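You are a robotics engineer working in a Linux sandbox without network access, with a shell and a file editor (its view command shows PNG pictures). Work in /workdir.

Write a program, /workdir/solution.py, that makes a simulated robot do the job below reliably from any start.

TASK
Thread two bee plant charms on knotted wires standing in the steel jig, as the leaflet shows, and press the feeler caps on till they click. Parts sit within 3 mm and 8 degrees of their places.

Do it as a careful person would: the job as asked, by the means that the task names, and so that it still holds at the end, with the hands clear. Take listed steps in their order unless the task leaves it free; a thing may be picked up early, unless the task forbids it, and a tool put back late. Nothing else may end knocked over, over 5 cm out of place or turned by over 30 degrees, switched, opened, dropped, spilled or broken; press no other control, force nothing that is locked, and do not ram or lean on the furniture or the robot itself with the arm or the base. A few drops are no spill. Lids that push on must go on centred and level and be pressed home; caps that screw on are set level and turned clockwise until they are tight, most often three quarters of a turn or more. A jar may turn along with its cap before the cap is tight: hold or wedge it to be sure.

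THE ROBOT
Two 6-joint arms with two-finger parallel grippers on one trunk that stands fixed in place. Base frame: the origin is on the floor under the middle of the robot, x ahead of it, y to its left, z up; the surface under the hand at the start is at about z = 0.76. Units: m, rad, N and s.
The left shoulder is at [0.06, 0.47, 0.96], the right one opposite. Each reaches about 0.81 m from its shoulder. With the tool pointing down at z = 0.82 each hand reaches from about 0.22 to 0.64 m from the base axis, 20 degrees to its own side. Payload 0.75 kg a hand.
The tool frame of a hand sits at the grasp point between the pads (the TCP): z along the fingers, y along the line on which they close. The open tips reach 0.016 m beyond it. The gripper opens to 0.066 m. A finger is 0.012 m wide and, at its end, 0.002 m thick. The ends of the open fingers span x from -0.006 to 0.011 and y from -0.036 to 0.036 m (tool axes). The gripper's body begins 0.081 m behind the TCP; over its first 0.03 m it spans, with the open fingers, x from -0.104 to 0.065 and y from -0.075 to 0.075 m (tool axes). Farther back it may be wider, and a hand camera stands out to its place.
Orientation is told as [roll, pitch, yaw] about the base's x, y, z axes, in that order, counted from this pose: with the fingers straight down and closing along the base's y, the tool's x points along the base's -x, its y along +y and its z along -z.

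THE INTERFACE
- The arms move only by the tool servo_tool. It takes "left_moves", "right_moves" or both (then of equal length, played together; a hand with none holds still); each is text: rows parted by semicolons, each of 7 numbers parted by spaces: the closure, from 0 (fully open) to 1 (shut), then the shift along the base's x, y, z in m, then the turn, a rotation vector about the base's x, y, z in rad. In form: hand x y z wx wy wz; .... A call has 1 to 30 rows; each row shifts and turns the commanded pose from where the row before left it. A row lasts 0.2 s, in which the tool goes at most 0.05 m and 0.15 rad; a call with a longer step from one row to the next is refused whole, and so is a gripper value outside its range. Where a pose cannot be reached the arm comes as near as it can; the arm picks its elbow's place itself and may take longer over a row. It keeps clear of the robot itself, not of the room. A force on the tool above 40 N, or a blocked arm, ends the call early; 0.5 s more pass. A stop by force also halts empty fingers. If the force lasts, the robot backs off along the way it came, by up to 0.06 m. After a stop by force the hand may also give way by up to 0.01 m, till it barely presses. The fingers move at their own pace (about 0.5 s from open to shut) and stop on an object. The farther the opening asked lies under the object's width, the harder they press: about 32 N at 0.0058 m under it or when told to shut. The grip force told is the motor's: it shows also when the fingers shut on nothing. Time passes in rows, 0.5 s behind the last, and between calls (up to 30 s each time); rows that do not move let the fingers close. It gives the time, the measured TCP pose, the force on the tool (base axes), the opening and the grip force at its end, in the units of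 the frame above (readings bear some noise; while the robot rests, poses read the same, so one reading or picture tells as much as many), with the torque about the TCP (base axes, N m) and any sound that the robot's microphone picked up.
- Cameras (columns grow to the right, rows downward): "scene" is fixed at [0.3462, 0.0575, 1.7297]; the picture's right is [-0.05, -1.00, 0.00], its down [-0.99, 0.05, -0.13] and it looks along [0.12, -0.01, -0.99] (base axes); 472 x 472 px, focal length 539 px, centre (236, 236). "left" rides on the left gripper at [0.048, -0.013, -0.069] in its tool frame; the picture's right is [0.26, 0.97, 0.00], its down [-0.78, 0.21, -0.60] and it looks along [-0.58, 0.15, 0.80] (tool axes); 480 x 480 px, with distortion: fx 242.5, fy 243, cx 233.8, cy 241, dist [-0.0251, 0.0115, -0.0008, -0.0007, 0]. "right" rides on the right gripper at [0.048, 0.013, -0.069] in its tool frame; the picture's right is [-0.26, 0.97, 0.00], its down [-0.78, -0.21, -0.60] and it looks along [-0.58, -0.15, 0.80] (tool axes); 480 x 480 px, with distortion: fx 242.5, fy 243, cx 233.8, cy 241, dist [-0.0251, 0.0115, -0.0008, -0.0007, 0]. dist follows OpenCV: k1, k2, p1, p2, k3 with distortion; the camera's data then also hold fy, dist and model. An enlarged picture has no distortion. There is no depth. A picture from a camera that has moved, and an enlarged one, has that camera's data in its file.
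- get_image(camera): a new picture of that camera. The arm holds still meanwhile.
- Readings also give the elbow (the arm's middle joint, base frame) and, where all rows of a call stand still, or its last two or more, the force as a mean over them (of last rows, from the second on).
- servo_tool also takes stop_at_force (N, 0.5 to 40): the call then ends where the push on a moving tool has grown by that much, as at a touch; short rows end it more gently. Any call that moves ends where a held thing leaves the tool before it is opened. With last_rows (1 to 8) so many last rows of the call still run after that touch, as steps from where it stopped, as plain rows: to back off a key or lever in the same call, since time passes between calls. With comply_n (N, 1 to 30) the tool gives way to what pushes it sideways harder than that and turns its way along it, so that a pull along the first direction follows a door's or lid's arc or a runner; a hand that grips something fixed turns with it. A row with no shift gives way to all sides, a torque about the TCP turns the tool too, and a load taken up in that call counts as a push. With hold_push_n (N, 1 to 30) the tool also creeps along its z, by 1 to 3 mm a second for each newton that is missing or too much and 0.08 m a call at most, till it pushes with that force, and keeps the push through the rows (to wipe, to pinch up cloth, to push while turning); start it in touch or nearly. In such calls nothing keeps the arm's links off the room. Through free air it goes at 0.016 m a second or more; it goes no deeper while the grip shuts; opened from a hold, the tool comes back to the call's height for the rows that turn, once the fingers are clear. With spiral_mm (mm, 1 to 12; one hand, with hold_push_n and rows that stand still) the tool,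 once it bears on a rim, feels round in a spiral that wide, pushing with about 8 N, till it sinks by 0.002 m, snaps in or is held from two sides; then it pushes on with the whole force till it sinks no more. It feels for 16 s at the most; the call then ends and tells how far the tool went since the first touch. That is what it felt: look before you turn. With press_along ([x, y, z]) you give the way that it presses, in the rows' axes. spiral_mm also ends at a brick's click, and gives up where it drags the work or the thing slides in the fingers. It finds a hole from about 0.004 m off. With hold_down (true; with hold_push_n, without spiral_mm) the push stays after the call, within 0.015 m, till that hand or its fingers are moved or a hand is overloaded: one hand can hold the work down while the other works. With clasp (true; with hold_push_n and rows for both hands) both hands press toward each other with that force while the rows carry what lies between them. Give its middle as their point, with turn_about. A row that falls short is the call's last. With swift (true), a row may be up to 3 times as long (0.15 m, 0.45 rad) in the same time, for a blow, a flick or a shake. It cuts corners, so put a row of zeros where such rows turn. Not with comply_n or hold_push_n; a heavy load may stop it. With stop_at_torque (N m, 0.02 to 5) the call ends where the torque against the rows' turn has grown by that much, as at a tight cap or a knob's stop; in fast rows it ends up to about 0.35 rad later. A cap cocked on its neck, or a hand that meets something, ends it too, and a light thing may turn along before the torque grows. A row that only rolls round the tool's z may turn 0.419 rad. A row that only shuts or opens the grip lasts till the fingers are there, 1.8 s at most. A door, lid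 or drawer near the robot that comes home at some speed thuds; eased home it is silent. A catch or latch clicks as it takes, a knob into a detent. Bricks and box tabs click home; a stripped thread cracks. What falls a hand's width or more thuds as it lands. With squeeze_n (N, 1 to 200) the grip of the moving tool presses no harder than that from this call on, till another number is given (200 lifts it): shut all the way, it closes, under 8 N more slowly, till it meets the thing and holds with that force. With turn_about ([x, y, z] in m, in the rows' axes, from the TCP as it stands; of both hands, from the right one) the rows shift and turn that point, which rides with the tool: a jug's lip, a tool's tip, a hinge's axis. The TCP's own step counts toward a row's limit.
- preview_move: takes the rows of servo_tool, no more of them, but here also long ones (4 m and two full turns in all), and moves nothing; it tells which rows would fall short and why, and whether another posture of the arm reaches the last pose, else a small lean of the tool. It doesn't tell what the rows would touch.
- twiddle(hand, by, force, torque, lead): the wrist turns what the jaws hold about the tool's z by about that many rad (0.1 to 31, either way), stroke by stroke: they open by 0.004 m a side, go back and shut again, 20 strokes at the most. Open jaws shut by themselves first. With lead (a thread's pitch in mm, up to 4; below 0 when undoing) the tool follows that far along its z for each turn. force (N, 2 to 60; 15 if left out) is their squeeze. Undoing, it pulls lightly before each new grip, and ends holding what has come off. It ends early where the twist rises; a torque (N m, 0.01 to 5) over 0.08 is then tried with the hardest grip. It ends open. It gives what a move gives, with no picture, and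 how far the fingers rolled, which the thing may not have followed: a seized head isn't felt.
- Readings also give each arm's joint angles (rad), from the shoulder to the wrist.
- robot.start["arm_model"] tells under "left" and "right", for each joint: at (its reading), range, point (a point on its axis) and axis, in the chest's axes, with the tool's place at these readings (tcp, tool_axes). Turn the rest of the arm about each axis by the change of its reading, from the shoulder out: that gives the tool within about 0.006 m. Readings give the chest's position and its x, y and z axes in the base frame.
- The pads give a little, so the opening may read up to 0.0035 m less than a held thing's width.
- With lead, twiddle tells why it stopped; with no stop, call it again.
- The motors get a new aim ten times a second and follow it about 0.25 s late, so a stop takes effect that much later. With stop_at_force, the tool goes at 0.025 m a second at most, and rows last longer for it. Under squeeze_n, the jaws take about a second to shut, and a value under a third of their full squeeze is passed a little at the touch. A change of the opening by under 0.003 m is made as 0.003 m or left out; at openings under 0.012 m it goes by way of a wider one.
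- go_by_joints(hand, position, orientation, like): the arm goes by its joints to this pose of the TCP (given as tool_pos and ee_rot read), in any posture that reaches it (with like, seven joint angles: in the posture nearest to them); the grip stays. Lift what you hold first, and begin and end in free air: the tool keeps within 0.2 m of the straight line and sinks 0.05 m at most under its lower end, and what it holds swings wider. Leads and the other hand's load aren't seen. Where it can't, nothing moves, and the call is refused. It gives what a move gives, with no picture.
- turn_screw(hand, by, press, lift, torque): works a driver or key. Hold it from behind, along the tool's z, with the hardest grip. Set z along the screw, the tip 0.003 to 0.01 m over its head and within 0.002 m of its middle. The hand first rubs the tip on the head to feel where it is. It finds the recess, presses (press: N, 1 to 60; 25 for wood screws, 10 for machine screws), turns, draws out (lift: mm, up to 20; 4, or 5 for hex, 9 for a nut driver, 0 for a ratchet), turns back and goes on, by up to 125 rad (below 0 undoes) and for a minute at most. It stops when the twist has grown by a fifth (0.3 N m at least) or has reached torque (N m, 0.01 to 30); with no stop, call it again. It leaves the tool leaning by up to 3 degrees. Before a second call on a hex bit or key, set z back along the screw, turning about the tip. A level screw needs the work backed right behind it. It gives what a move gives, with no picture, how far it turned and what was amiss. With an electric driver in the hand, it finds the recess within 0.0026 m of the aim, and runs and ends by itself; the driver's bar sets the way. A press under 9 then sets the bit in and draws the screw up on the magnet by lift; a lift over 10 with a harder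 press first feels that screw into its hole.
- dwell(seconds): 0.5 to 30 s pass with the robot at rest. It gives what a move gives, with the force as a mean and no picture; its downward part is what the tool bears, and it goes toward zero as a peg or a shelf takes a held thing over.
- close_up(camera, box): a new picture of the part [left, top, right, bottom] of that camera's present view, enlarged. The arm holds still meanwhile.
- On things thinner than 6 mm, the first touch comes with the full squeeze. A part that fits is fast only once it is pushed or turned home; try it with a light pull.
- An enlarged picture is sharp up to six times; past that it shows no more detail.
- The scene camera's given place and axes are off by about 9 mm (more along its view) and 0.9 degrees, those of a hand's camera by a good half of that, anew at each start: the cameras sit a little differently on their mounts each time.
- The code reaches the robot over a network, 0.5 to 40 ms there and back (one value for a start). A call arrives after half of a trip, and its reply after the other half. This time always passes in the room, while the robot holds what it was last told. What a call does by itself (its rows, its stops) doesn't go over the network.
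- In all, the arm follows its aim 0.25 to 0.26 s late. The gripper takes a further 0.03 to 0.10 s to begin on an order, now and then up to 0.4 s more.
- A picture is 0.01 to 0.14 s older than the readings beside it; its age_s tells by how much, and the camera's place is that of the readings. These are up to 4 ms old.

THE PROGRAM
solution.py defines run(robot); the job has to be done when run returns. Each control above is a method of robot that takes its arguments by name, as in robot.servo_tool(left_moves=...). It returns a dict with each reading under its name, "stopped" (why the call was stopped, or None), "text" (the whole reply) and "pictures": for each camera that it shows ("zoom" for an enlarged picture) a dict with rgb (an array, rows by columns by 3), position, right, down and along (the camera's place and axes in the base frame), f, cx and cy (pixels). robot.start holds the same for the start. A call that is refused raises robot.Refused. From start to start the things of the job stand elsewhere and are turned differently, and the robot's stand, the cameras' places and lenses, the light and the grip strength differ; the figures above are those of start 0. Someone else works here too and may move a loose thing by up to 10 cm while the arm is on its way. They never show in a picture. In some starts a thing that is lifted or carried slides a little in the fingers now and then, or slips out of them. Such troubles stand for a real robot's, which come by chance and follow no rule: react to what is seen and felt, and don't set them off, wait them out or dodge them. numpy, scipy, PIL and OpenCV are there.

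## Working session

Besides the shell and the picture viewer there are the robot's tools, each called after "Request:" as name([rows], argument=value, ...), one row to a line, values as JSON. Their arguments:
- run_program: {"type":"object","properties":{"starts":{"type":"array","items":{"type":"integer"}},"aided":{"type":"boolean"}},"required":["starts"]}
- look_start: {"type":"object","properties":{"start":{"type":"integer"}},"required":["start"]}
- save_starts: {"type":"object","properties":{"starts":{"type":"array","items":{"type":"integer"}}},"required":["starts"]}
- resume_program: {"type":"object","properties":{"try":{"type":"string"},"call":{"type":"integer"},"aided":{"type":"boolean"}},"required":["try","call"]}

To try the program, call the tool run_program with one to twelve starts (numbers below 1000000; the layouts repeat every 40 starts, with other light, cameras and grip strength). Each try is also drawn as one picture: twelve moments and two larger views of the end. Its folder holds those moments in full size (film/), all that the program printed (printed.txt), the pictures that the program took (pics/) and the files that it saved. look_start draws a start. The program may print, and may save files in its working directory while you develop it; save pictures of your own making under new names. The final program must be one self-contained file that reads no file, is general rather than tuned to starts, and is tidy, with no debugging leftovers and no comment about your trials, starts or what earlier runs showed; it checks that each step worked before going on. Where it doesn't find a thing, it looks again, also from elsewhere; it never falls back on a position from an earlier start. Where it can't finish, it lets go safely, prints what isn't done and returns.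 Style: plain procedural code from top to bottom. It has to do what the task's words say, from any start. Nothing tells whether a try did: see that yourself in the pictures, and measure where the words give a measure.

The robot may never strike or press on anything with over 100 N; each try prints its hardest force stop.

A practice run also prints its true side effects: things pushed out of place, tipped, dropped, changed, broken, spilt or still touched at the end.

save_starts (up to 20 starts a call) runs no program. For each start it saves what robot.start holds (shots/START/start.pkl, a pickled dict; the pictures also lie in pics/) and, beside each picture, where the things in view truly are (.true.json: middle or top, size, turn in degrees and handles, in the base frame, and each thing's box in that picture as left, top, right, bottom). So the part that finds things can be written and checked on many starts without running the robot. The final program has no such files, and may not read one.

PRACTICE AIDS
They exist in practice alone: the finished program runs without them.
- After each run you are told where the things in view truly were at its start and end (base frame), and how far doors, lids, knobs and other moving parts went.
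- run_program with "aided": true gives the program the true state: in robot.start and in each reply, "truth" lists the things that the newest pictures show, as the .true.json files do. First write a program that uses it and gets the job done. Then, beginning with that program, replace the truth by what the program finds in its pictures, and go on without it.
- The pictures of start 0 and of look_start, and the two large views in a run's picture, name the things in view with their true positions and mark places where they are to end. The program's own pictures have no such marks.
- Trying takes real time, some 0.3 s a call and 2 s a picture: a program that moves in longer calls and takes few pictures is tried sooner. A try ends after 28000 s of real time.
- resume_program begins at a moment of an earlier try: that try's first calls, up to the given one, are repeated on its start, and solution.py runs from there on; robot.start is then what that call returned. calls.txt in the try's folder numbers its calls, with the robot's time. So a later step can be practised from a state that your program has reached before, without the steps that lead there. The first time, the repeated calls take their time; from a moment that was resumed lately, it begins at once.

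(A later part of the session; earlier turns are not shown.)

```bash
cd /workdir; ls; ls src dev; wc -l src/*.py; cat build.sh; cat src/10_base.py
```

```text
__pycache__
build.sh
dev
pics
runs
shots
solution.py
src
start0
dev:
a10.py
a11.py
a12.py
a13.py
a14.py
a3.py
a4.py
a5.py
a6.py
a7.py
a8.py
a9.py
b1.py
b10.py
b11.py
b2.py
b3.py
b4.py
b5.py
b6.py
b7.py
b8.py
b9.py
base0.py
c1.py
c10.py
c11.py
c2.py
c3.py
c4.py
c5.py
c6.py
c7.py
c8.py
c9.py
dv.py
dv2.py
e1.py
e2.py
e3.py
e4.py
e5.py
e6.py
e7.py
e8.py
e9.py
fits_body.pkl
fits_cap.pkl
fits_collar.pkl
fits_head.pkl
fits_tail.pkl
fits_wings.pkl
kin0.py
kin1.py
leaf_l.png
leaf_r.png
lib.py
lib0.py
m.png
m1.png
m2.png
m_body.png
m_collar.png
m_head.png
m_tail.png
mont.py
o1
o2
ov.py
ov0.png
ov1.png
plot.py
pnp.pkl
v0.py
x1.py
x2.py
x3.py
x4.py
x5.py
xh.py

src:
10_base.py
15_room.py
20_camera.py
25_shapes.py
30_fit.py
40_grips.py
50_handle.py
dev_hooks.py
  242 src/10_base.py
  139 src/15_room.py
  273 src/20_camera.py
  123 src/25_shapes.py
  171 src/30_fit.py
   75 src/40_grips.py
  210 src/50_handle.py
   25 src/dev_hooks.py
 1258 total
#!/bin/bash
# build.sh exp.py : dev build with hooks ; build.sh : dev build of whole ; build.sh final : stripped
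cd /workdir
if [ "$1" = final ]; then cat src/[0-9]*.py | grep -v '#DEV$' > solution.py
elif [ -n "$1" ]; then cat src/[0-9]*.py src/dev_hooks.py "$@" > solution.py
else cat src/[0-9]*.py src/dev_hooks.py src/dev_run.py > solution.py; fi
cat src/[0-9]*.py src/dev_hooks.py > dev/lib.py
python -m py_compile solution.py
"""Threads two bee charms on the wires of the jig and presses their caps on.

Lengths are in mm, angles in rad unless a name or comment says degrees. The world frame
lies on the table under the middle of the pin board: x away from the robot, y along the
board, z up. Poses are 4 x 4 matrices.
"""
import cv2
import numpy as np
from scipy.spatial import ConvexHull
from scipy.spatial.transform import Rotation

HANDS = ("left", "right")
SIDE = {"left": 1, "right": -1}
OTHER = {"left": "right", "right": "left"}
UP = np.array([0.0, 0.0, 1.0])
RNG = np.random.default_rng(0)

# What is known of the robot and the bench; run() fills it.
STATE = {}
ARM = {}


# ---------------------------------------------------------------- geometry

def unit(v):
    v = np.asarray(v, float)
    return v / (np.linalg.norm(v, axis=-1, keepdims=True) + 1e-12)


def length(v):
    return np.linalg.norm(v, axis=-1)


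def frame(rotation=np.eye(3), place=(0, 0, 0)):
    rotation, place = np.asarray(rotation, float), np.asarray(place, float)
    pose = np.zeros(np.broadcast_shapes(rotation.shape[:-2], place.shape[:-1]) + (4, 4))
    pose[..., :3, :3], pose[..., :3, 3], pose[..., 3, 3] = rotation, place, 1
    return pose


def shift(place):
    return frame(np.eye(3), place)


def spin(axis, angle):
    """Turn about the x, y or z axis (0, 1, 2)."""
    angle = np.asarray(angle, float)
    pose = np.tile(np.eye(4), angle.shape + (1, 1))
    a, b = (axis + 1) % 3, (axis + 2) % 3
    pose[..., a, a] = pose[..., b, b] = np.cos(angle)
    pose[..., b, a], pose[..., a, b] = np.sin(angle), -np.sin(angle)
    return pose


def inverse(pose):
    back = np.swapaxes(pose[..., :3, :3], -1, -2)
    return frame(back, -(back @ pose[..., :3, 3:])[..., 0])


def carry(pose, points):
    """Points given in a pose's frame, in the frame around it."""
    points = np.asarray(points, float)
    if points.ndim == 1:
        return pose[..., :3, :3] @ points + pose[..., :3, 3]
    return points @ np.swapaxes(pose[..., :3, :3], -1, -2) + pose[..., None, :3, 3]


def nudged(pose, twist):
    """The pose turned about its own origin by twist[:3] and shifted by twist[3:]."""
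    return frame(Rotation.from_rotvec(twist[:3]).as_matrix() @ pose[:3, :3], pose[:3, 3] + twist[3:])


def twist_between(start, end):
    turn = Rotation.from_matrix(end[:3, :3] @ start[:3, :3].T).as_rotvec()
    return np.r_[turn, end[:3, 3] - start[:3, 3]]


def pointing(place, heading, lean, roll=0):
    """Tool pose with the fingers leaning from straight down toward a heading (degrees)."""
    heading, lean, roll = np.radians(heading), np.radians(lean), np.radians(roll)
    return shift(place) @ spin(2, heading) @ spin(1, np.pi - lean) @ spin(2, roll)


# ---------------------------------------------------------------- kinematics

SHOULDER = np.array([60.0, 470.0, 960.0])
UPPER_ARM = np.array([59.55, 0.0, 300.0])
FOREARM, WRIST = 300.0, 199.8
# The elbow stays bent and the wrist keeps to one side of its straight position.
JOINT_LOW = np.array([-3.0, -1.7, 0.45, -2.95, 0.3, -2.95])
JOINT_HIGH = np.array([3.0, 1.17, 2.9, 2.95, 2.1, 2.95])
# Half the play of each joint: how far its aim can run ahead before friction lets it follow.
PLAY = np.array([3.6, 15.5, 7.5, 3.0, 3.6, 3.0]) * 1e-3


def links(hand, joints):
    """Poses of the elbow, the wrist and the tool in the robot's base frame, by the drawing."""
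    q, side = np.moveaxis(np.asarray(joints, float), -1, 0), SIDE[hand]
    elbow = shift(SHOULDER * [1, side, 1]) @ spin(2, -side * q[0]) @ spin(1, q[1]) @ shift(UPPER_ARM) @ spin(1, q[2])
    wrist = elbow @ shift(FOREARM * UP) @ spin(2, -side * q[3]) @ spin(1, q[4])
    return elbow, wrist, wrist @ spin(2, -side * q[5]) @ shift(WRIST * UP)


def solve_joints(hand, tool):
    """The inverse of links(); NaN where the wrist is out of reach."""
    side, upper = SIDE[hand], length(UPPER_ARM)
    wrist = carry(tool, -WRIST * UP) - SHOULDER * [1, side, 1]
    heading = np.arctan2(wrist[..., 1], wrist[..., 0])
    cosine = (length(wrist) ** 2 - upper ** 2 - FOREARM ** 2) / (2 * upper * FOREARM)
    bend = np.arccos(np.where(np.abs(cosine) < 1, cosine, np.nan))
    crank = np.arctan2(UPPER_ARM[0], UPPER_ARM[2])
    lift = (np.arctan2(length(wrist[..., :2]), wrist[..., 2]) - crank
            - np.arctan2(FOREARM * np.sin(bend), upper + FOREARM * cosine))
    m = spin(1, -lift - bend - crank) @ spin(2, -heading) @ tool
    return np.stack([-side * heading, lift, bend + crank, -side * np.arctan2(m[..., 1, 2], m[..., 0, 2]),
                     np.arccos(np.clip(m[..., 2, 2], -1, 1)), -side * np.arctan2(m[..., 2, 1], -m[..., 2, 0])], -1)


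def jacobian(hand, joints):
    """Turn and shift of the tool (rows) for each joint (columns), in the base frame."""
    tools = links(hand, joints + np.vstack([np.zeros(6), np.eye(6) * 1e-6]))[2]
    return np.array([twist_between(tools[0], moved) for moved in tools[1:]]).T / 1e-6


def tool_pose(hand, joints=None):
    """Where the tool truly is in the world at these joint readings (default: now)."""
    arm = ARM[hand]
    return arm["base"] @ links(hand, (arm["joints"] if joints is None else joints) + arm["offsets"])[2]


def joints_for(hand, tool):
    """Joint readings that put the tool at a world pose; NaN where there are none in range."""
    joints = solve_joints(hand, inverse(ARM[hand]["base"]) @ tool) - ARM[hand]["offsets"]
    return np.where(((joints > JOINT_LOW) & (joints < JOINT_HIGH)).all(-1, keepdims=True), joints, np.nan)


def sag(hand, joints):
    """How far each joint hangs beyond its aim under the arm's weight, and its play there."""
    wrist = links(hand, joints)[1][..., :2, 3] - SHOULDER[:2] * [1, SIDE[hand]]
    load = length(wrist)[..., None] / 510 * np.eye(6)[1] + (1 - np.eye(6)[1])
    return np.array([0, 19.0, 9.0, 0, 0, 0]) * 1e-3 * load, PLAY * load


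# ---------------------------------------------------------------- moving the arms

def take_readings(reply):
    """Merges the joint and tool readings of a reply, and keeps each aim within its joint's play."""
    STATE["reply"] = reply
    for hand in HANDS:
        arm = ARM[hand]
        joints = np.delete(np.array(reply[hand + "_joint angles"], float), 2)
        read = frame(Rotation.from_euler("xyz", reply[hand + "_ee_rot"]).as_matrix(),
                     np.array(reply[hand + "_tool_pos"]) * 1e3) @ spin(1, np.pi)
        weight = np.repeat([0.53 / 0.8, 0.53e-3 / 0.12], 3)
        rows = np.vstack([jacobian(hand, joints) * weight[:, None], np.eye(6)])
        gap = twist_between(links(hand, joints)[2], read) * weight
        arm["joints"] = joints + np.linalg.lstsq(rows, np.r_[gap, np.zeros(6)], rcond=None)[0]
        arm["opening"] = reply[hand + "_opening"] * 1e3
        hang, play = sag(hand, arm["joints"])
        rest = arm["joints"] - hang
        arm["aim"] = arm.get("aim", rest)
        if not arm["pressing"]:
            arm["aim"] = rest + np.clip(arm["aim"] - rest, -play, play)


def send_rows(hand, twists, **options):
    """Plays up to 30 rows of turns and shifts (base frame). False if the robot stopped them."""
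    text = ";".join("%.4f %.6f %.6f %.6f %.6f %.6f %.6f" % (ARM[hand]["closure"], *row[3:] / 1e3, *row[:3]) for row in twists)
    reply = STATE["robot"].servo_tool(**{hand + "_moves": text}, **options)
    take_readings(reply)
    TRACE.append((hand, np.array(twists).sum(0), ARM[hand]["aim"], ARM[hand]["joints"], reply["clock"], reply["stopped"], reply[hand + "_force"], ARM[hand]["opening"], reply[hand + "_finger_force"]))  #DEV
    note(hand, reply)  #DEV
    return not reply["stopped"]


def follow(hand, corners, pace=30.0):
    """Runs along straight lines in joint space, aiming past sag and play. Pace is in mm a row."""
    arm, path = ARM[hand], [ARM[hand]["joints"]]
    for corner in corners:
        tools = links(hand, np.linspace(path[-1], corner, 9))[2]
        steps = np.array([twist_between(a, b) for a, b in zip(tools, tools[1:])])
        count = 8 * max(length(steps[:, :3]).max() / 0.1, length(steps[:, 3:]).max() / pace,
                        np.abs(corner - path[-1]).max() / 8 / 0.15)
        path += list(np.linspace(path[-1], corner, int(count) + 2)[1:])
    path = np.array(path)
    hang, play = sag(hand, path[1:])
    aims = path[1:] - hang + play * np.tanh(np.diff(path, axis=0) / 5e-4)
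    for first in range(0, len(aims), 24):
        tools = links(hand, np.vstack([arm["aim"], aims[first:first + 24]]))[2]
        rows = [twist_between(a, b) for a, b in zip(tools, tools[1:])]
        parts = [int(max(length(row[3:]) / 48, length(row[:3]) / 0.145)) + 1 for row in rows]
        arm["aim"], wanted = aims[:first + 24][-1], path[:first + 25][-1]
        done = send_rows(hand, ([row / n for row, n in zip(rows, parts) for _ in range(n)] + [np.zeros(6)])[:30])
        if not done or np.abs(arm["joints"] - wanted).max() > 0.06:
            log("fell short", hand, arm["joints"], wanted, STATE["reply"]["text"][:300])  #DEV
            return False
    return True


def step_to(hand, tip, goal, weights=(1, 1, 0.6)):
    """One pure shift of the aim that brings a tool point toward a world goal.

    Turns are taken in coarse jumps, so fine moves only shift. The shift is chosen by trying many
    against the joints' play and the scatter of the motors' aims.
    """
    arm, before = ARM[hand], ARM[hand]["joints"]
    hang, play = sag(hand, before)
    per_shift = np.linalg.inv(jacobian(hand, arm["aim"]))[:, 3:].T
    places = carry(tool_pose(hand, before + np.vstack([np.zeros(6), np.eye(6) * 1e-6])), tip)
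    per_joint, wanted = (places[1:] - places[0]) / 1e-6, goal - places[0]
    scatter = RNG.normal(0, 0.5, (8, 1, 3)) @ per_shift + RNG.normal(0, 0.8e-3, (8, 1, 6))
    slacks = arm["aim"] + hang - before + np.vstack([scatter, -scatter])
    best = arm["base"][:3, :3].T @ wanted
    for spread, count in ((6.0, 1200), (2.0, 300), (0.7, 200), (0.3, 100)):
        shifts = best + np.vstack([np.zeros(3), RNG.normal(0, spread, (count, 3))])
        ahead = slacks + shifts @ per_shift
        miss = ((ahead - np.clip(ahead, -play, play)) @ per_joint - wanted) * weights
        best = shifts[((miss ** 2).sum(-1).mean(0) + 0.0005 * length(shifts) ** 2).argmin()]
    arm["aim"] = arm["aim"] + best @ per_shift
    count = int(length(best) / 5) + 1
    done = send_rows(hand, [np.r_[0, 0, 0, best / count]] * count + [np.zeros(6)])
    if not arm["pressing"]:
        moved = arm["joints"] - before
        arm["aim"] += 0.4 * (np.abs(moved) > 1.2e-3) * (arm["joints"] - hang + np.sign(moved) * play - arm["aim"])
    return done


def glide(hand, tip, goal, stride=5.0, within=0.4, tries=8):
    """Brings a tool point to a world goal along a straight line, by the readings. Returns the miss."""
    start = carry(tool_pose(hand), tip)
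    count = int(length(goal - start) / stride) + 1
    for point in list(np.linspace(start, goal, count + 1)[1:]) + [goal] * tries:
        if length(goal - carry(tool_pose(hand), tip)) < within or not step_to(hand, tip, point):
            break
    return length(goal - carry(tool_pose(hand), tip))


def set_fingers(hand, opening, squeeze=200):
    ARM[hand]["closure"] = float(np.clip(1 - opening / 66, 0, 1))
    send_rows(hand, [np.zeros(6)] * 2, squeeze_n=squeeze)
```

```bash
cd /workdir; cat src/15_room.py src/20_camera.py
```

```text
# ---------------------------------------------------------------- the hand's shape, obstacles and paths

TIP = 16.3  # the fingers end this far beyond the tool's origin
PAD = np.array([4.0, 0.0, 13.0])  # where they hold small things
BOARD, BLOCKS, BLOCK_TOP = np.array([85.0, 200.0]), np.array([[54.0, 95.0], [54.0, -95.0]]), 34.0
PEGS = [(x, y * side) for x, y in ((2, 90), (2, 130), (2, 172), (54, 158), (-50, 105), (-50, 155)) for side in (1, -1)]
PARK = (-190, 330, 270)


def finger_section(depth, opening):
    """Limits in x and the inner and outer y of a finger at a depth behind its end."""
    inner, root = opening / 2 + 0.108 * min(depth, 34), max(depth - 34, 0)
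    return (max(-0.9 - 0.364 * depth - 0.1 * root, -32), 8.8 + 0.2 * depth + 0.25 * root,
            inner, inner + min(1.45 + 0.34 * depth + 0.45 * root, 28))


def hand_balls(hand, opening):
    """The hand as balls (x, y, z, radius) in the tool frame, with more margin farther from the tips."""
    balls = []
    for depth in (0.7, 3.5, 7, 11.5, 17, 25, 35, 47, 60, 74):
        low, high, inner, outer = finger_section(depth, opening)
        radius = (outer - inner) / 2
        for x in np.linspace(low + radius, high - radius, 4 if depth < 10 else 3):
            balls += [(x, side * (inner + radius), TIP - depth, radius + 0.06 * depth) for side in (1, -1)]
    balls += [(x, y, -88, 27) for x in (-12, 12) for y in (-58, -29, 0, 29, 58)]
    balls += [(*(ARM[hand]["mount"][:3, 3] + [3, 0, -11]), 18), (32, -13 * SIDE[hand], -84, 12)]
    balls += [(-10, 0, -125, 40), (-10, 0, -160, 40), (0, 0, -200, 42), (-55, 0, -120, 22), (-95, 10, -116, 36), (-95, -10, -116, 36)]
    return np.array(balls, float)


def arm_balls(hand, joints, opening, load=None):
    """Centres in the world and radii of the balls of a hand, its forearm and what it holds."""
    balls = hand_balls(hand, opening)
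    balls = balls if load is None else np.vstack([load, balls])
    elbow, wrist, tool = (ARM[hand]["base"] @ link for link in links(hand, joints + ARM[hand]["offsets"]))
    forearm = carry(elbow, np.outer([0, 60, 120, 180, 235], UP))
    return np.concatenate([carry(tool, balls[:, :3]), forearm], -2), np.r_[balls[:, 3], [36.0] * 5]


def boxes(centres, halves=0.0, radii=0.0):
    """Obstacles are rounded boxes: centre, half sizes, radius."""
    centres = np.reshape(centres, (-1, 3))
    return np.hstack([centres, np.broadcast_to(halves, centres.shape), np.broadcast_to(radii, len(centres))[:, None]])


def bench():
    """The fixed things: table, board, jig, blocks, pegs, the clutter behind and beside them, and the robot's trunk."""
    return np.vstack([
        boxes([0, 0, -50], [1000, 1000, 50]), boxes([0, 0, 0], [*BOARD, MAT_TOP]),
        boxes([*JIG_MIDDLE, 0], [*JIG, JIG_TOP]), boxes([[*block, 0] for block in BLOCKS], [11, 11, BLOCK_TOP]),
        boxes([[*peg, 11] for peg in PEGS], 0, 5), boxes([[*peg, 15] for peg in PEGS], [0, 0, 5], 1),
        boxes([400, 0, 0], [195, 1000, 270]), boxes([[0, 700, 0], [0, -700, 0]], [1000, 310, 110]),
        boxes(carry(ARM["left"]["base"], [0, 0, 700]), [165, 560, 230])])


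def obstacles(hand, without=()):
    """Everything that a hand must keep clear of, but for the named things."""
    other = OTHER[hand]
    centres, radii = arm_balls(other, ARM[other]["joints"], ARM[other]["opening"])
    stout = (radii > 6) | (np.arange(len(radii)) % 4 == 0)
    found = [bench(), boxes(centres[stout], 0, radii[stout] + 8)]
    found += [thing_boxes(thing) for thing in STATE["things"] if all(thing is not skip for skip in without)]
    return np.vstack(found)


def gaps(centres, radii, things):
    """Free distance from each ball to the nearest obstacle."""
    flat = np.float32(centres).reshape(-1, 3)
    low, high = flat.min(0) - radii.max() - 30, flat.max(0) + radii.max() + 30
    reach = things[:, 3:6] + things[:, 6:]
    nearest = np.full(len(flat), 30 + radii.max(), np.float32)
    for thing in np.float32(things[((things[:, :3] + reach > low) & (things[:, :3] - reach < high)).all(1)]):
        outside = np.abs(flat - thing[:3]) - thing[3:6]
        beyond = np.maximum(outside, 0)
        distance = np.sqrt(np.einsum("ij,ij->i", beyond, beyond))
        if thing[3:6].all():
            distance += np.minimum(np.maximum(np.maximum(outside[:, 0], outside[:, 1]), outside[:, 2]), 0)
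        np.minimum(nearest, distance - thing[6], out=nearest)
    return np.minimum(nearest.reshape(centres.shape[:-1]) - radii, 30)


def clearance(hand, joints, opening, things, load=None):
    """Least free distance of the arm in each posture, also between its wrist box and its own forearm."""
    centres, radii = arm_balls(hand, joints, opening, load)
    own = length(centres[..., -7:-5, None, :] - centres[..., None, -5:, :]).min((-1, -2)) - 62
    return np.minimum(gaps(centres, radii, things).min(-1), np.where(own < 0, own, 30))


def free_way(hand, goal, margin, wander):
    """Postures that lead to a goal posture clear of everything, lifting over things if need be; None if none do."""
    arm, held = ARM[hand], ARM[hand]["held"]
    start, things = arm["joints"], obstacles(hand, [held])
    load = None if held is None else load_balls(held["kind"], held["grip"])
    ends = clearance(hand, np.array([start, goal]), arm["opening"], things, load) - 1.5
    raised = [lift * np.eye(6)[1] for lift in (0, 0.05, 0.12, 0.22, 0.35)]
    ways = [[start - a, goal - b] for a in raised for b in raised if not wander]
    ways.sort(key=lambda way: -way[0][1] - way[1][1])
    for _ in range(150):
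        middle = (start + goal) / 2 + RNG.normal(0, [0.25, 0.2, 0.25, 0.4, 0.3, 0.4]) - raised[4]
        ways.append([start - raised[RNG.integers(5)], np.clip(middle, JOINT_LOW, JOINT_HIGH), goal - raised[RNG.integers(5)]])
    for way in ways:
        corners = [start] + way + [goal]
        path = np.vstack([np.linspace(a, b, int(np.abs(b - a) @ [70, 70, 50, 20, 25, 12]) + 2)
                          for a, b in zip(corners, corners[1:])])
        tips = tool_pose(hand, path)[:, :3, 3]
        needed = np.minimum(ends[0] + 0.15 * length(tips - tips[0]), ends[1] + 0.15 * length(tips - tips[-1]))
        needed = np.minimum(needed, margin)
        if all((clearance(hand, path[first::5], arm["opening"], things, load) >= needed[first::5]).all()
               for first in (0, 2, 4, 1, 3)):
            return [b for a, b in zip(corners, corners[1:]) if np.abs(b - a).max() > 1e-6] or [goal]
    log("no way for", hand, ends)  #DEV
    return None


def travel(hand, goal, margin=12.0):
    """Goes to a posture, by another way if the arm falls short. False if it doesn't get there."""
    for attempt in range(0 if np.isnan(goal).any() else 3):
        corners = free_way(hand, goal, margin, attempt > 0)
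        if corners is None or follow(hand, corners):
            return corners is not None
    return False


def park(hand):
    goal = joints_for(hand, pointing(np.multiply(PARK, [1, SIDE[hand], 1]), 0, 0))
    return np.abs(goal - ARM[hand]["joints"]).max() < 0.05 or travel(hand, goal)


def straight(hand, goal, pace=10.0):
    """Takes the tool along a straight line to a pose, or as far along it as the arm reaches."""
    start = tool_pose(hand)
    twist = twist_between(start, goal)
    count = int(length(twist[3:]) / 15 + length(twist[:3]) / 0.1) + 1
    poses = np.array([nudged(start, twist * share) for share in np.linspace(0, 1, count + 1)[1:]])
    corners = solve_joints(hand, inverse(ARM[hand]["base"]) @ poses) - ARM[hand]["offsets"]
    corners = corners[np.cumsum(np.isnan(corners[:, 0])) == 0]
    return len(corners) > 0 and follow(hand, corners, pace) and len(corners) == count


# ---------------------------------------------------------------- pictures

def camera_frame(picture):
    left, _, right = np.linalg.svd(np.array([picture["right"], picture["down"], picture["along"]]).T)
    return frame(left @ right, np.array(picture["position"]) * 1e3)


def make_view(picture, pose):
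    return dict(rgb=np.asarray(picture["rgb"], np.float32), pose=pose, f=picture["f"],
                centre=np.array([picture["cx"], picture["cy"]]) - 0.5)


def camera_pose(camera):
    return STATE["scene"] if camera == "scene" else tool_pose(camera) @ ARM[camera]["mount"]


def project(view, points):
    local = carry(inverse(view["pose"]), points)
    return local[..., :2] / np.maximum(local[..., 2:], 1) * view["f"] + view["centre"]


def rays(view, pixels):
    """World directions through pixels, scaled to a depth of one."""
    flat = (np.asarray(pixels, float) - view["centre"]) / view["f"]
    return np.concatenate([flat, np.ones_like(flat[..., :1])], -1) @ view["pose"][:3, :3].T


def look(camera, at=None, span=60.0):
    """An undistorted picture: the whole view, or about span mm across around a world point."""
    whole = STATE["robot"].start["pictures"][camera]
    size, pose = whole["rgb"].shape[0], camera_pose(camera)
    middle, half = np.full(2, size / 2), size / 2
    if at is not None:
        local = carry(inverse(pose), at)
        half = np.clip(span / 2 / max(local[2], 1) * whole["f"], size / 12, size / 2)
        middle = np.clip(project(make_view(whole, pose), at), half, size - half)
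    box = [float(edge) for edge in np.r_[middle - half, middle + half]]
    view = make_view(STATE["robot"].close_up(camera=camera, box=box)["pictures"]["zoom"], pose)
    view["camera"] = camera
    view["arms"] = {hand: (ARM[hand]["joints"], ARM[hand]["opening"]) for hand in HANDS}
    keep(view)  #DEV
    return view


def sample(image, pixels):
    """Interpolates a grey or colour image; the border goes on outside it."""
    flat = np.float32(pixels).reshape(-1, pixels.shape[-2] if pixels.ndim > 2 else 1, 2)
    values = cv2.remap(image, flat, None, cv2.INTER_LINEAR, borderMode=cv2.BORDER_REPLICATE)
    return values.reshape(pixels.shape[:-1] + image.shape[2:])


def in_picture(view, pixels, border=3):
    return ((pixels > border) & (pixels < len(view["rgb"]) - 1 - border)).all(-1)


def peak(scores, places):
    """Place and height of the highest score in each row, between the samples."""
    index, row = scores[:, 1:-1].argmax(1) + 1, np.arange(len(scores))
    before, top, after = scores[row, index - 1], scores[row, index], scores[row, index + 1]
    bend = np.clip((before - after) / (2 * (before - 2 * top + after) - 1e-9), -1, 1)
    return places[index] + bend * (places[1] - places[0]), top


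def pixel_slopes(view, points, normals):
    """How many pixels each point moves along its picture normal for 1 mm along each world axis."""
    local = carry(inverse(view["pose"]), points)
    inward = -(normals * local[:, :2]).sum(1, keepdims=True) / local[:, 2:]
    return np.hstack([normals, inward]) @ view["pose"][:3, :3].T * view["f"] / local[:, 2:]


# ---------------------------------------------------------------- the board, and calibration on it

MAT, MAT_TOP = np.array([79.0, 194.0]), 10.1
JIG_MIDDLE, JIG, JIG_TOP = np.array([10.0, 0.0]), np.array([24.0, 55.0]), 38.0
TABLE_HEIGHT = 760.0
# Tool places and attitudes (heading, lean, roll) for the left hand; the right hand mirrors them.
CALIBRATION_POSES = (
    (-130, 90, 250, -10, 0, 0), (-120, 130, 190, -5, 35, 0), (-150, 40, 180, -20, 15, 35), (-40, 190, 185, -85, 30, -10),
    (-110, 220, 200, -60, -10, -30), (20, 120, 230, -50, 35, 130), (10, 90, 230, -35, 35, -130), (-60, 60, 190, -50, 25, 10))


def blueness(view):
    return cv2.GaussianBlur(view["rgb"][..., 2] - view["rgb"][..., 0], (0, 0), 0.7)


def find_board(pictures):
    """Rough pose of the board in the base frame, from its blue mat."""
    grid = np.stack(np.meshgrid(np.arange(200, 850, 5.0), np.arange(-500, 500, 5.0), [TABLE_HEIGHT + MAT_TOP]), -1)[:, :, 0]
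    votes = np.zeros(grid.shape[:2], np.float32)
    for camera, picture in pictures.items():
        view = make_view(picture, camera_frame(picture))
        pixels = project(view, grid)
        blue, bright = sample(blueness(view), pixels) > 25, sample(view["rgb"].max(2), pixels) > 70
        votes += np.where(blue, 1, -0.5 * bright) * in_picture(view, pixels) * (1 if camera == "scene" else 0.3)
    best = (-np.inf, None)
    for yaw in np.radians(np.arange(-40, 41, 2)):
        local = np.abs(carry(spin(2, -yaw), grid[:91, :91] - grid[45, 45])[..., :2]) - MAT
        mat = np.where(local.max(-1) < 0, 1, -1.0 * (local.max(-1) < 25)).astype(np.float32)
        fit = cv2.filter2D(votes, -1, mat, borderType=cv2.BORDER_CONSTANT)
        if fit.max() > best[0]:
            place = grid[np.unravel_index(fit.argmax(), fit.shape)]
            best = (fit.max(), shift(place - MAT_TOP * UP) @ spin(2, yaw))
    return best[1]


def board_edges():
    """Points on the edges of the mat and of the jig's top: place, direction, way to the blue side, on the mat."""
    rows = []
    for middle, half, height, way in ((0, MAT, MAT_TOP, -1), (JIG_MIDDLE, JIG, JIG_TOP, 1)):
        for across in (0, 1):
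            out, along = np.eye(3)[across], np.eye(3)[1 - across]
            for side in (-1, 1):
                for run in np.arange(2, 2 * half[1 - across], 4.5) - half[1 - across]:
                    place = np.r_[middle + np.zeros(2), height] + out * side * half[across] + along * run
                    rows.append(np.r_[place, along, out * side * way, way < 0])
    rows = np.array(rows)
    return rows[:, :3], rows[:, 3:6], rows[:, 6:9], rows[:, 9] > 0


def rising_edge(image, usable, pixels, normals, reach):
    places = np.arange(-reach - 1.5, reach + 1.6, 0.5)
    line = pixels[:, None] + places[:, None] * normals[:, None]
    values = sample(image, line)
    rise = (values[:, 4:] - values[:, :-4]) * (in_picture(dict(rgb=image), line) & (sample(usable, line) > 0.9))[:, 2:-2]
    return peak(rise, places[2:-2])


def fit_board(view, reaches):
    """Camera pose from the board's edges, with its covariance; None if too little of them shows."""
    view, start = dict(view), view["pose"]
    points, along, to_blue, on_mat = board_edges()
    blue, not_red = blueness(view), cv2.GaussianBlur(-view["rgb"][..., 0], (0, 0), 0.5)
    dark = (cv2.GaussianBlur(view["rgb"].max(2), (0, 0), 1) < 62) & (blue < 12)
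    usable = 1 - cv2.dilate(np.float32(dark), np.ones((7, 7)))
    for reach in reaches:
        pixels = project(view, points)
        normals = unit(project(view, points + along * 0.1) - pixels)[:, ::-1] * [-1, 1]
        normals *= np.sign(((project(view, points + to_blue * 0.1) - pixels) * normals).sum(1))[:, None]
        gap, rise = rising_edge(blue, usable, pixels, normals, reach)
        good = (rise > np.where(on_mat, 35, 14)) & (on_mat | (reach < 15))
        good &= carry(inverse(view["pose"]), points)[:, 2] > 20
        if reach <= 3:
            sharper, rise = rising_edge(not_red, usable, pixels, normals, reach)
            good, gap = good & (rise > 10) & (np.abs(sharper - gap) < 1.2), sharper
        if good.sum() < 40:
            return None
        seen, normals = (pixels + gap[:, None] * normals)[good], normals[good]
        for slack in (3, 3, 1, 1, 1, 1):
            miss = ((seen - project(view, points[good])) * normals).sum(1)
            slopes = pixel_slopes(view, points[good], normals)
            rows = -np.hstack([np.cross(points[good] - view["pose"][:3, 3], slopes), slopes])
            scale = max(0.4, 0.15 * reach) * slack
            weight = 1 / (1 + (miss / scale) ** 2) ** 2
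            prior = np.diag(np.repeat([0.08, 15.0], 3) ** -2) * scale ** 2 * (10 if reach > 5 else 0.1)
            normal = rows.T @ (rows * weight[:, None]) + prior
            pull = rows.T @ (weight * miss) - prior @ twist_between(start, view["pose"])
            view["pose"] = nudged(view["pose"], np.linalg.solve(normal, pull))
    fitting = np.abs(miss) < 0.8
    if fitting.sum() < 40 or fitting.mean() < 0.7:
        return None
    return view["pose"], np.linalg.inv(normal) * 0.8 ** 2


def calibrate(hand, sightings, drawn_base, drawn_mount, pad_seen=None):
    """Fits joint offsets, the arm's base and the camera's mount to (joints, camera pose, covariance) sightings."""
    spread = np.r_[0.03, 0.03, 0.03, 0.05, 0.05, 0.08, 0.01, 0.01, 0.04, 20, 20, 6, 0.008, 0.008, 0.008, 5, 5, 5]
    floor = np.diag(np.repeat([1.5e-3, 0.4], 3) ** 2)
    whiten = [np.linalg.inv(np.linalg.cholesky(covariance + floor)) for _, _, covariance in sightings]
    joints = np.array([sighting[0] for sighting in sightings])
    shoulder = shift(SHOULDER * [1, SIDE[hand], 1])

    def misses(scaled):
        values = scaled * spread
        ARM[hand].update(offsets=values[:6], mount=nudged(drawn_mount, values[12:]),
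                         base=nudged(drawn_base @ shoulder, values[6:12]) @ inverse(shoulder))
        cameras = tool_pose(hand, joints) @ ARM[hand]["mount"]
        pad = np.zeros(3) if pad_seen is None else (carry(ARM[hand]["mount"], pad_seen) - PAD) / [0.15, 0.05, 0.25]
        return np.array([w @ twist_between(camera, seen[1]) for w, camera, seen in zip(whiten, cameras, sightings)]
                        + [np.r_[pad, 0, 0, 0]])

    scaled, trust = np.zeros(18), np.ones((len(sightings) + 1, 1))
    for _ in range(6):
        miss = misses(scaled)
        rows = np.array([((misses(scaled + step) - miss) * trust).ravel() for step in np.eye(18) * 1e-4]).T / 1e-4
        scaled -= np.linalg.solve(rows.T @ rows + np.eye(18), rows.T @ (miss * trust).ravel() + scaled)
        trust = 1 / np.sqrt(1 + (length(misses(scaled))[:, None] / 5) ** 2)
    return length(misses(scaled))[:-1]


def find_pad(hand, views):
    """Where the middle of the pads lies in the camera's frame, from the outline of the fingers."""
    fingers = [finger_points(ARM[hand]["opening"], side, (0, 34)) - PAD for side in (1, -1)]
    SHAPES["fingers"] = dict(pieces=[(points, DARK, 1) for points in fingers], balls=np.array([[0, 0, 0, 1.0]]),
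                             solids=[planes_of(points, -0.1) for points in fingers])
    aloft = shift(600 * UP)
    copies = [dict(view, pose=aloft @ ARM[hand]["mount"], arms={}) for view in views]
    fit = refine("fingers", aloft @ shift(PAD), copies, [0.01] * len(views), (0.002, 0.002, 0.002, 2, 2, 2),
                 reaches=(2.5, 2.5, 1.5, 1, 0.7, 0.7))
    log("pad", hand, fit["pose"][:3, 3] - 600 * UP - PAD, round(fit["score"], 2))  #DEV
    return carry(inverse(copies[0]["pose"]), fit["pose"][:3, 3])


def calibrate_arm(hand):
    """Looks at the board from several postures and fits the arm's true geometry. Returns the views."""
    side, drawn = SIDE[hand], (ARM[hand]["base"], ARM[hand]["mount"])
    views, sightings = [], []
    for x, y, z, heading, lean, roll in CALIBRATION_POSES:
        joints = joints_for(hand, pointing((x, y * side, z), heading * side, lean, roll * side))
        if np.isnan(joints[0]) or not travel(hand, joints):
            log("calibration pose left out", hand, x, y, z)  #DEV
            continue
        views.append(look(hand))
        fit = fit_board(views[-1], (30, 20, 12, 6, 3, 2) if len(sightings) < 4 else (12, 6, 3, 2))
        if fit:
            sightings.append((ARM[hand]["joints"], *fit))
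            calibrate(hand, sightings, *drawn)
    sightings = []
    for view in views:
        view["pose"] = tool_pose(hand, view["arms"][hand][0]) @ ARM[hand]["mount"]
        fit = fit_board(view, (12, 6, 3, 2))
        if fit:
            sightings.append((view["arms"][hand][0], *fit))
            view["pose"] = fit[0]
    miss = calibrate(hand, sightings, *drawn, find_pad(hand, views)) if sightings else np.zeros(0)
    log("calibrated", hand, len(views), miss.round(1), (ARM[hand]["offsets"] * 1e3).round(0), twist_between(drawn[1], ARM[hand]["mount"]) * [1e3, 1e3, 1e3, 1, 1, 1])  #DEV
    return views if (miss < 8).sum() >= 4 else None


def wake(robot):
    """Takes the first readings and a first guess at where the board and the cameras are."""
    STATE.clear()
    STATE.update(robot=robot, things=[])
    pictures = robot.start["pictures"]
    base = inverse(find_board(pictures))
    for hand in HANDS:
        ARM[hand] = dict(base=base, offsets=np.zeros(6), closure=0.0, pressing=False, held=None)
    take_readings(robot.start)
    for hand in HANDS:
        ARM[hand]["mount"] = inverse(links(hand, ARM[hand]["joints"])[2]) @ camera_frame(pictures[hand])
    STATE["scene"] = base @ camera_frame(pictures["scene"])


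# ---------------------------------------------------------------- places to look from

def viewpoints(hand, at, distances, elevations, size, without=(), count=6000):
    """Random postures from which a hand's camera has a free view of a thing of some size, and their cameras."""
    arm, draw = ARM[hand], lambda low, high: RNG.uniform(low, high, count)
    distance, aside = draw(*distances), np.radians(draw(0, 42))
    sight = shift(at) @ spin(2, draw(-np.pi, np.pi)) @ spin(1, np.radians(90 + draw(*elevations)))
    tools = (sight @ shift(-np.outer(distance, UP)) @ spin(2, RNG.vonmises(0, 1.0, count)) @ spin(1, aside)
             @ shift(-arm["mount"][:3, 3]))
    joints = joints_for(hand, tools)
    fingers = hand_balls(hand, arm["opening"])[:70]
    along = np.c_[-np.sin(aside), np.zeros(count), np.cos(aside)]
    offsets = fingers[:, :3] - arm["mount"][:3, 3]
    ahead = along @ offsets.T
    off_line = np.sqrt(np.maximum(length(offsets) ** 2 - ahead ** 2, 0)) - fingers[:, 3]
    usable = ~np.isnan(joints[:, 0]) & (off_line > ahead / distance[:, None] * size / 2).all(1)
    joints, cameras = joints[usable], (tools[usable] @ arm["mount"])[:, :3, 3]
    if len(joints):
        line = at + unit(cameras - at)[:, None] * np.arange(12, distances[0], 6.0)[:, None]
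        usable = gaps(line, np.zeros(1), obstacles(hand, without)).min(1) > 2
        usable &= clearance(hand, joints, arm["opening"], obstacles(hand)) > 12
        joints, cameras = joints[usable], cameras[usable]
    return joints, cameras


def effort(hand, joints):
    """How far postures are from the present one, with a surcharge near the ends of the joints' ranges."""
    room = np.minimum(joints - JOINT_LOW, JOINT_HIGH - joints)
    return np.abs(joints - ARM[hand]["joints"]) @ [1, 1, 1, 0.4, 0.5, 0.3] + 8 * np.maximum(0.2 - room, 0).sum(-1)
```

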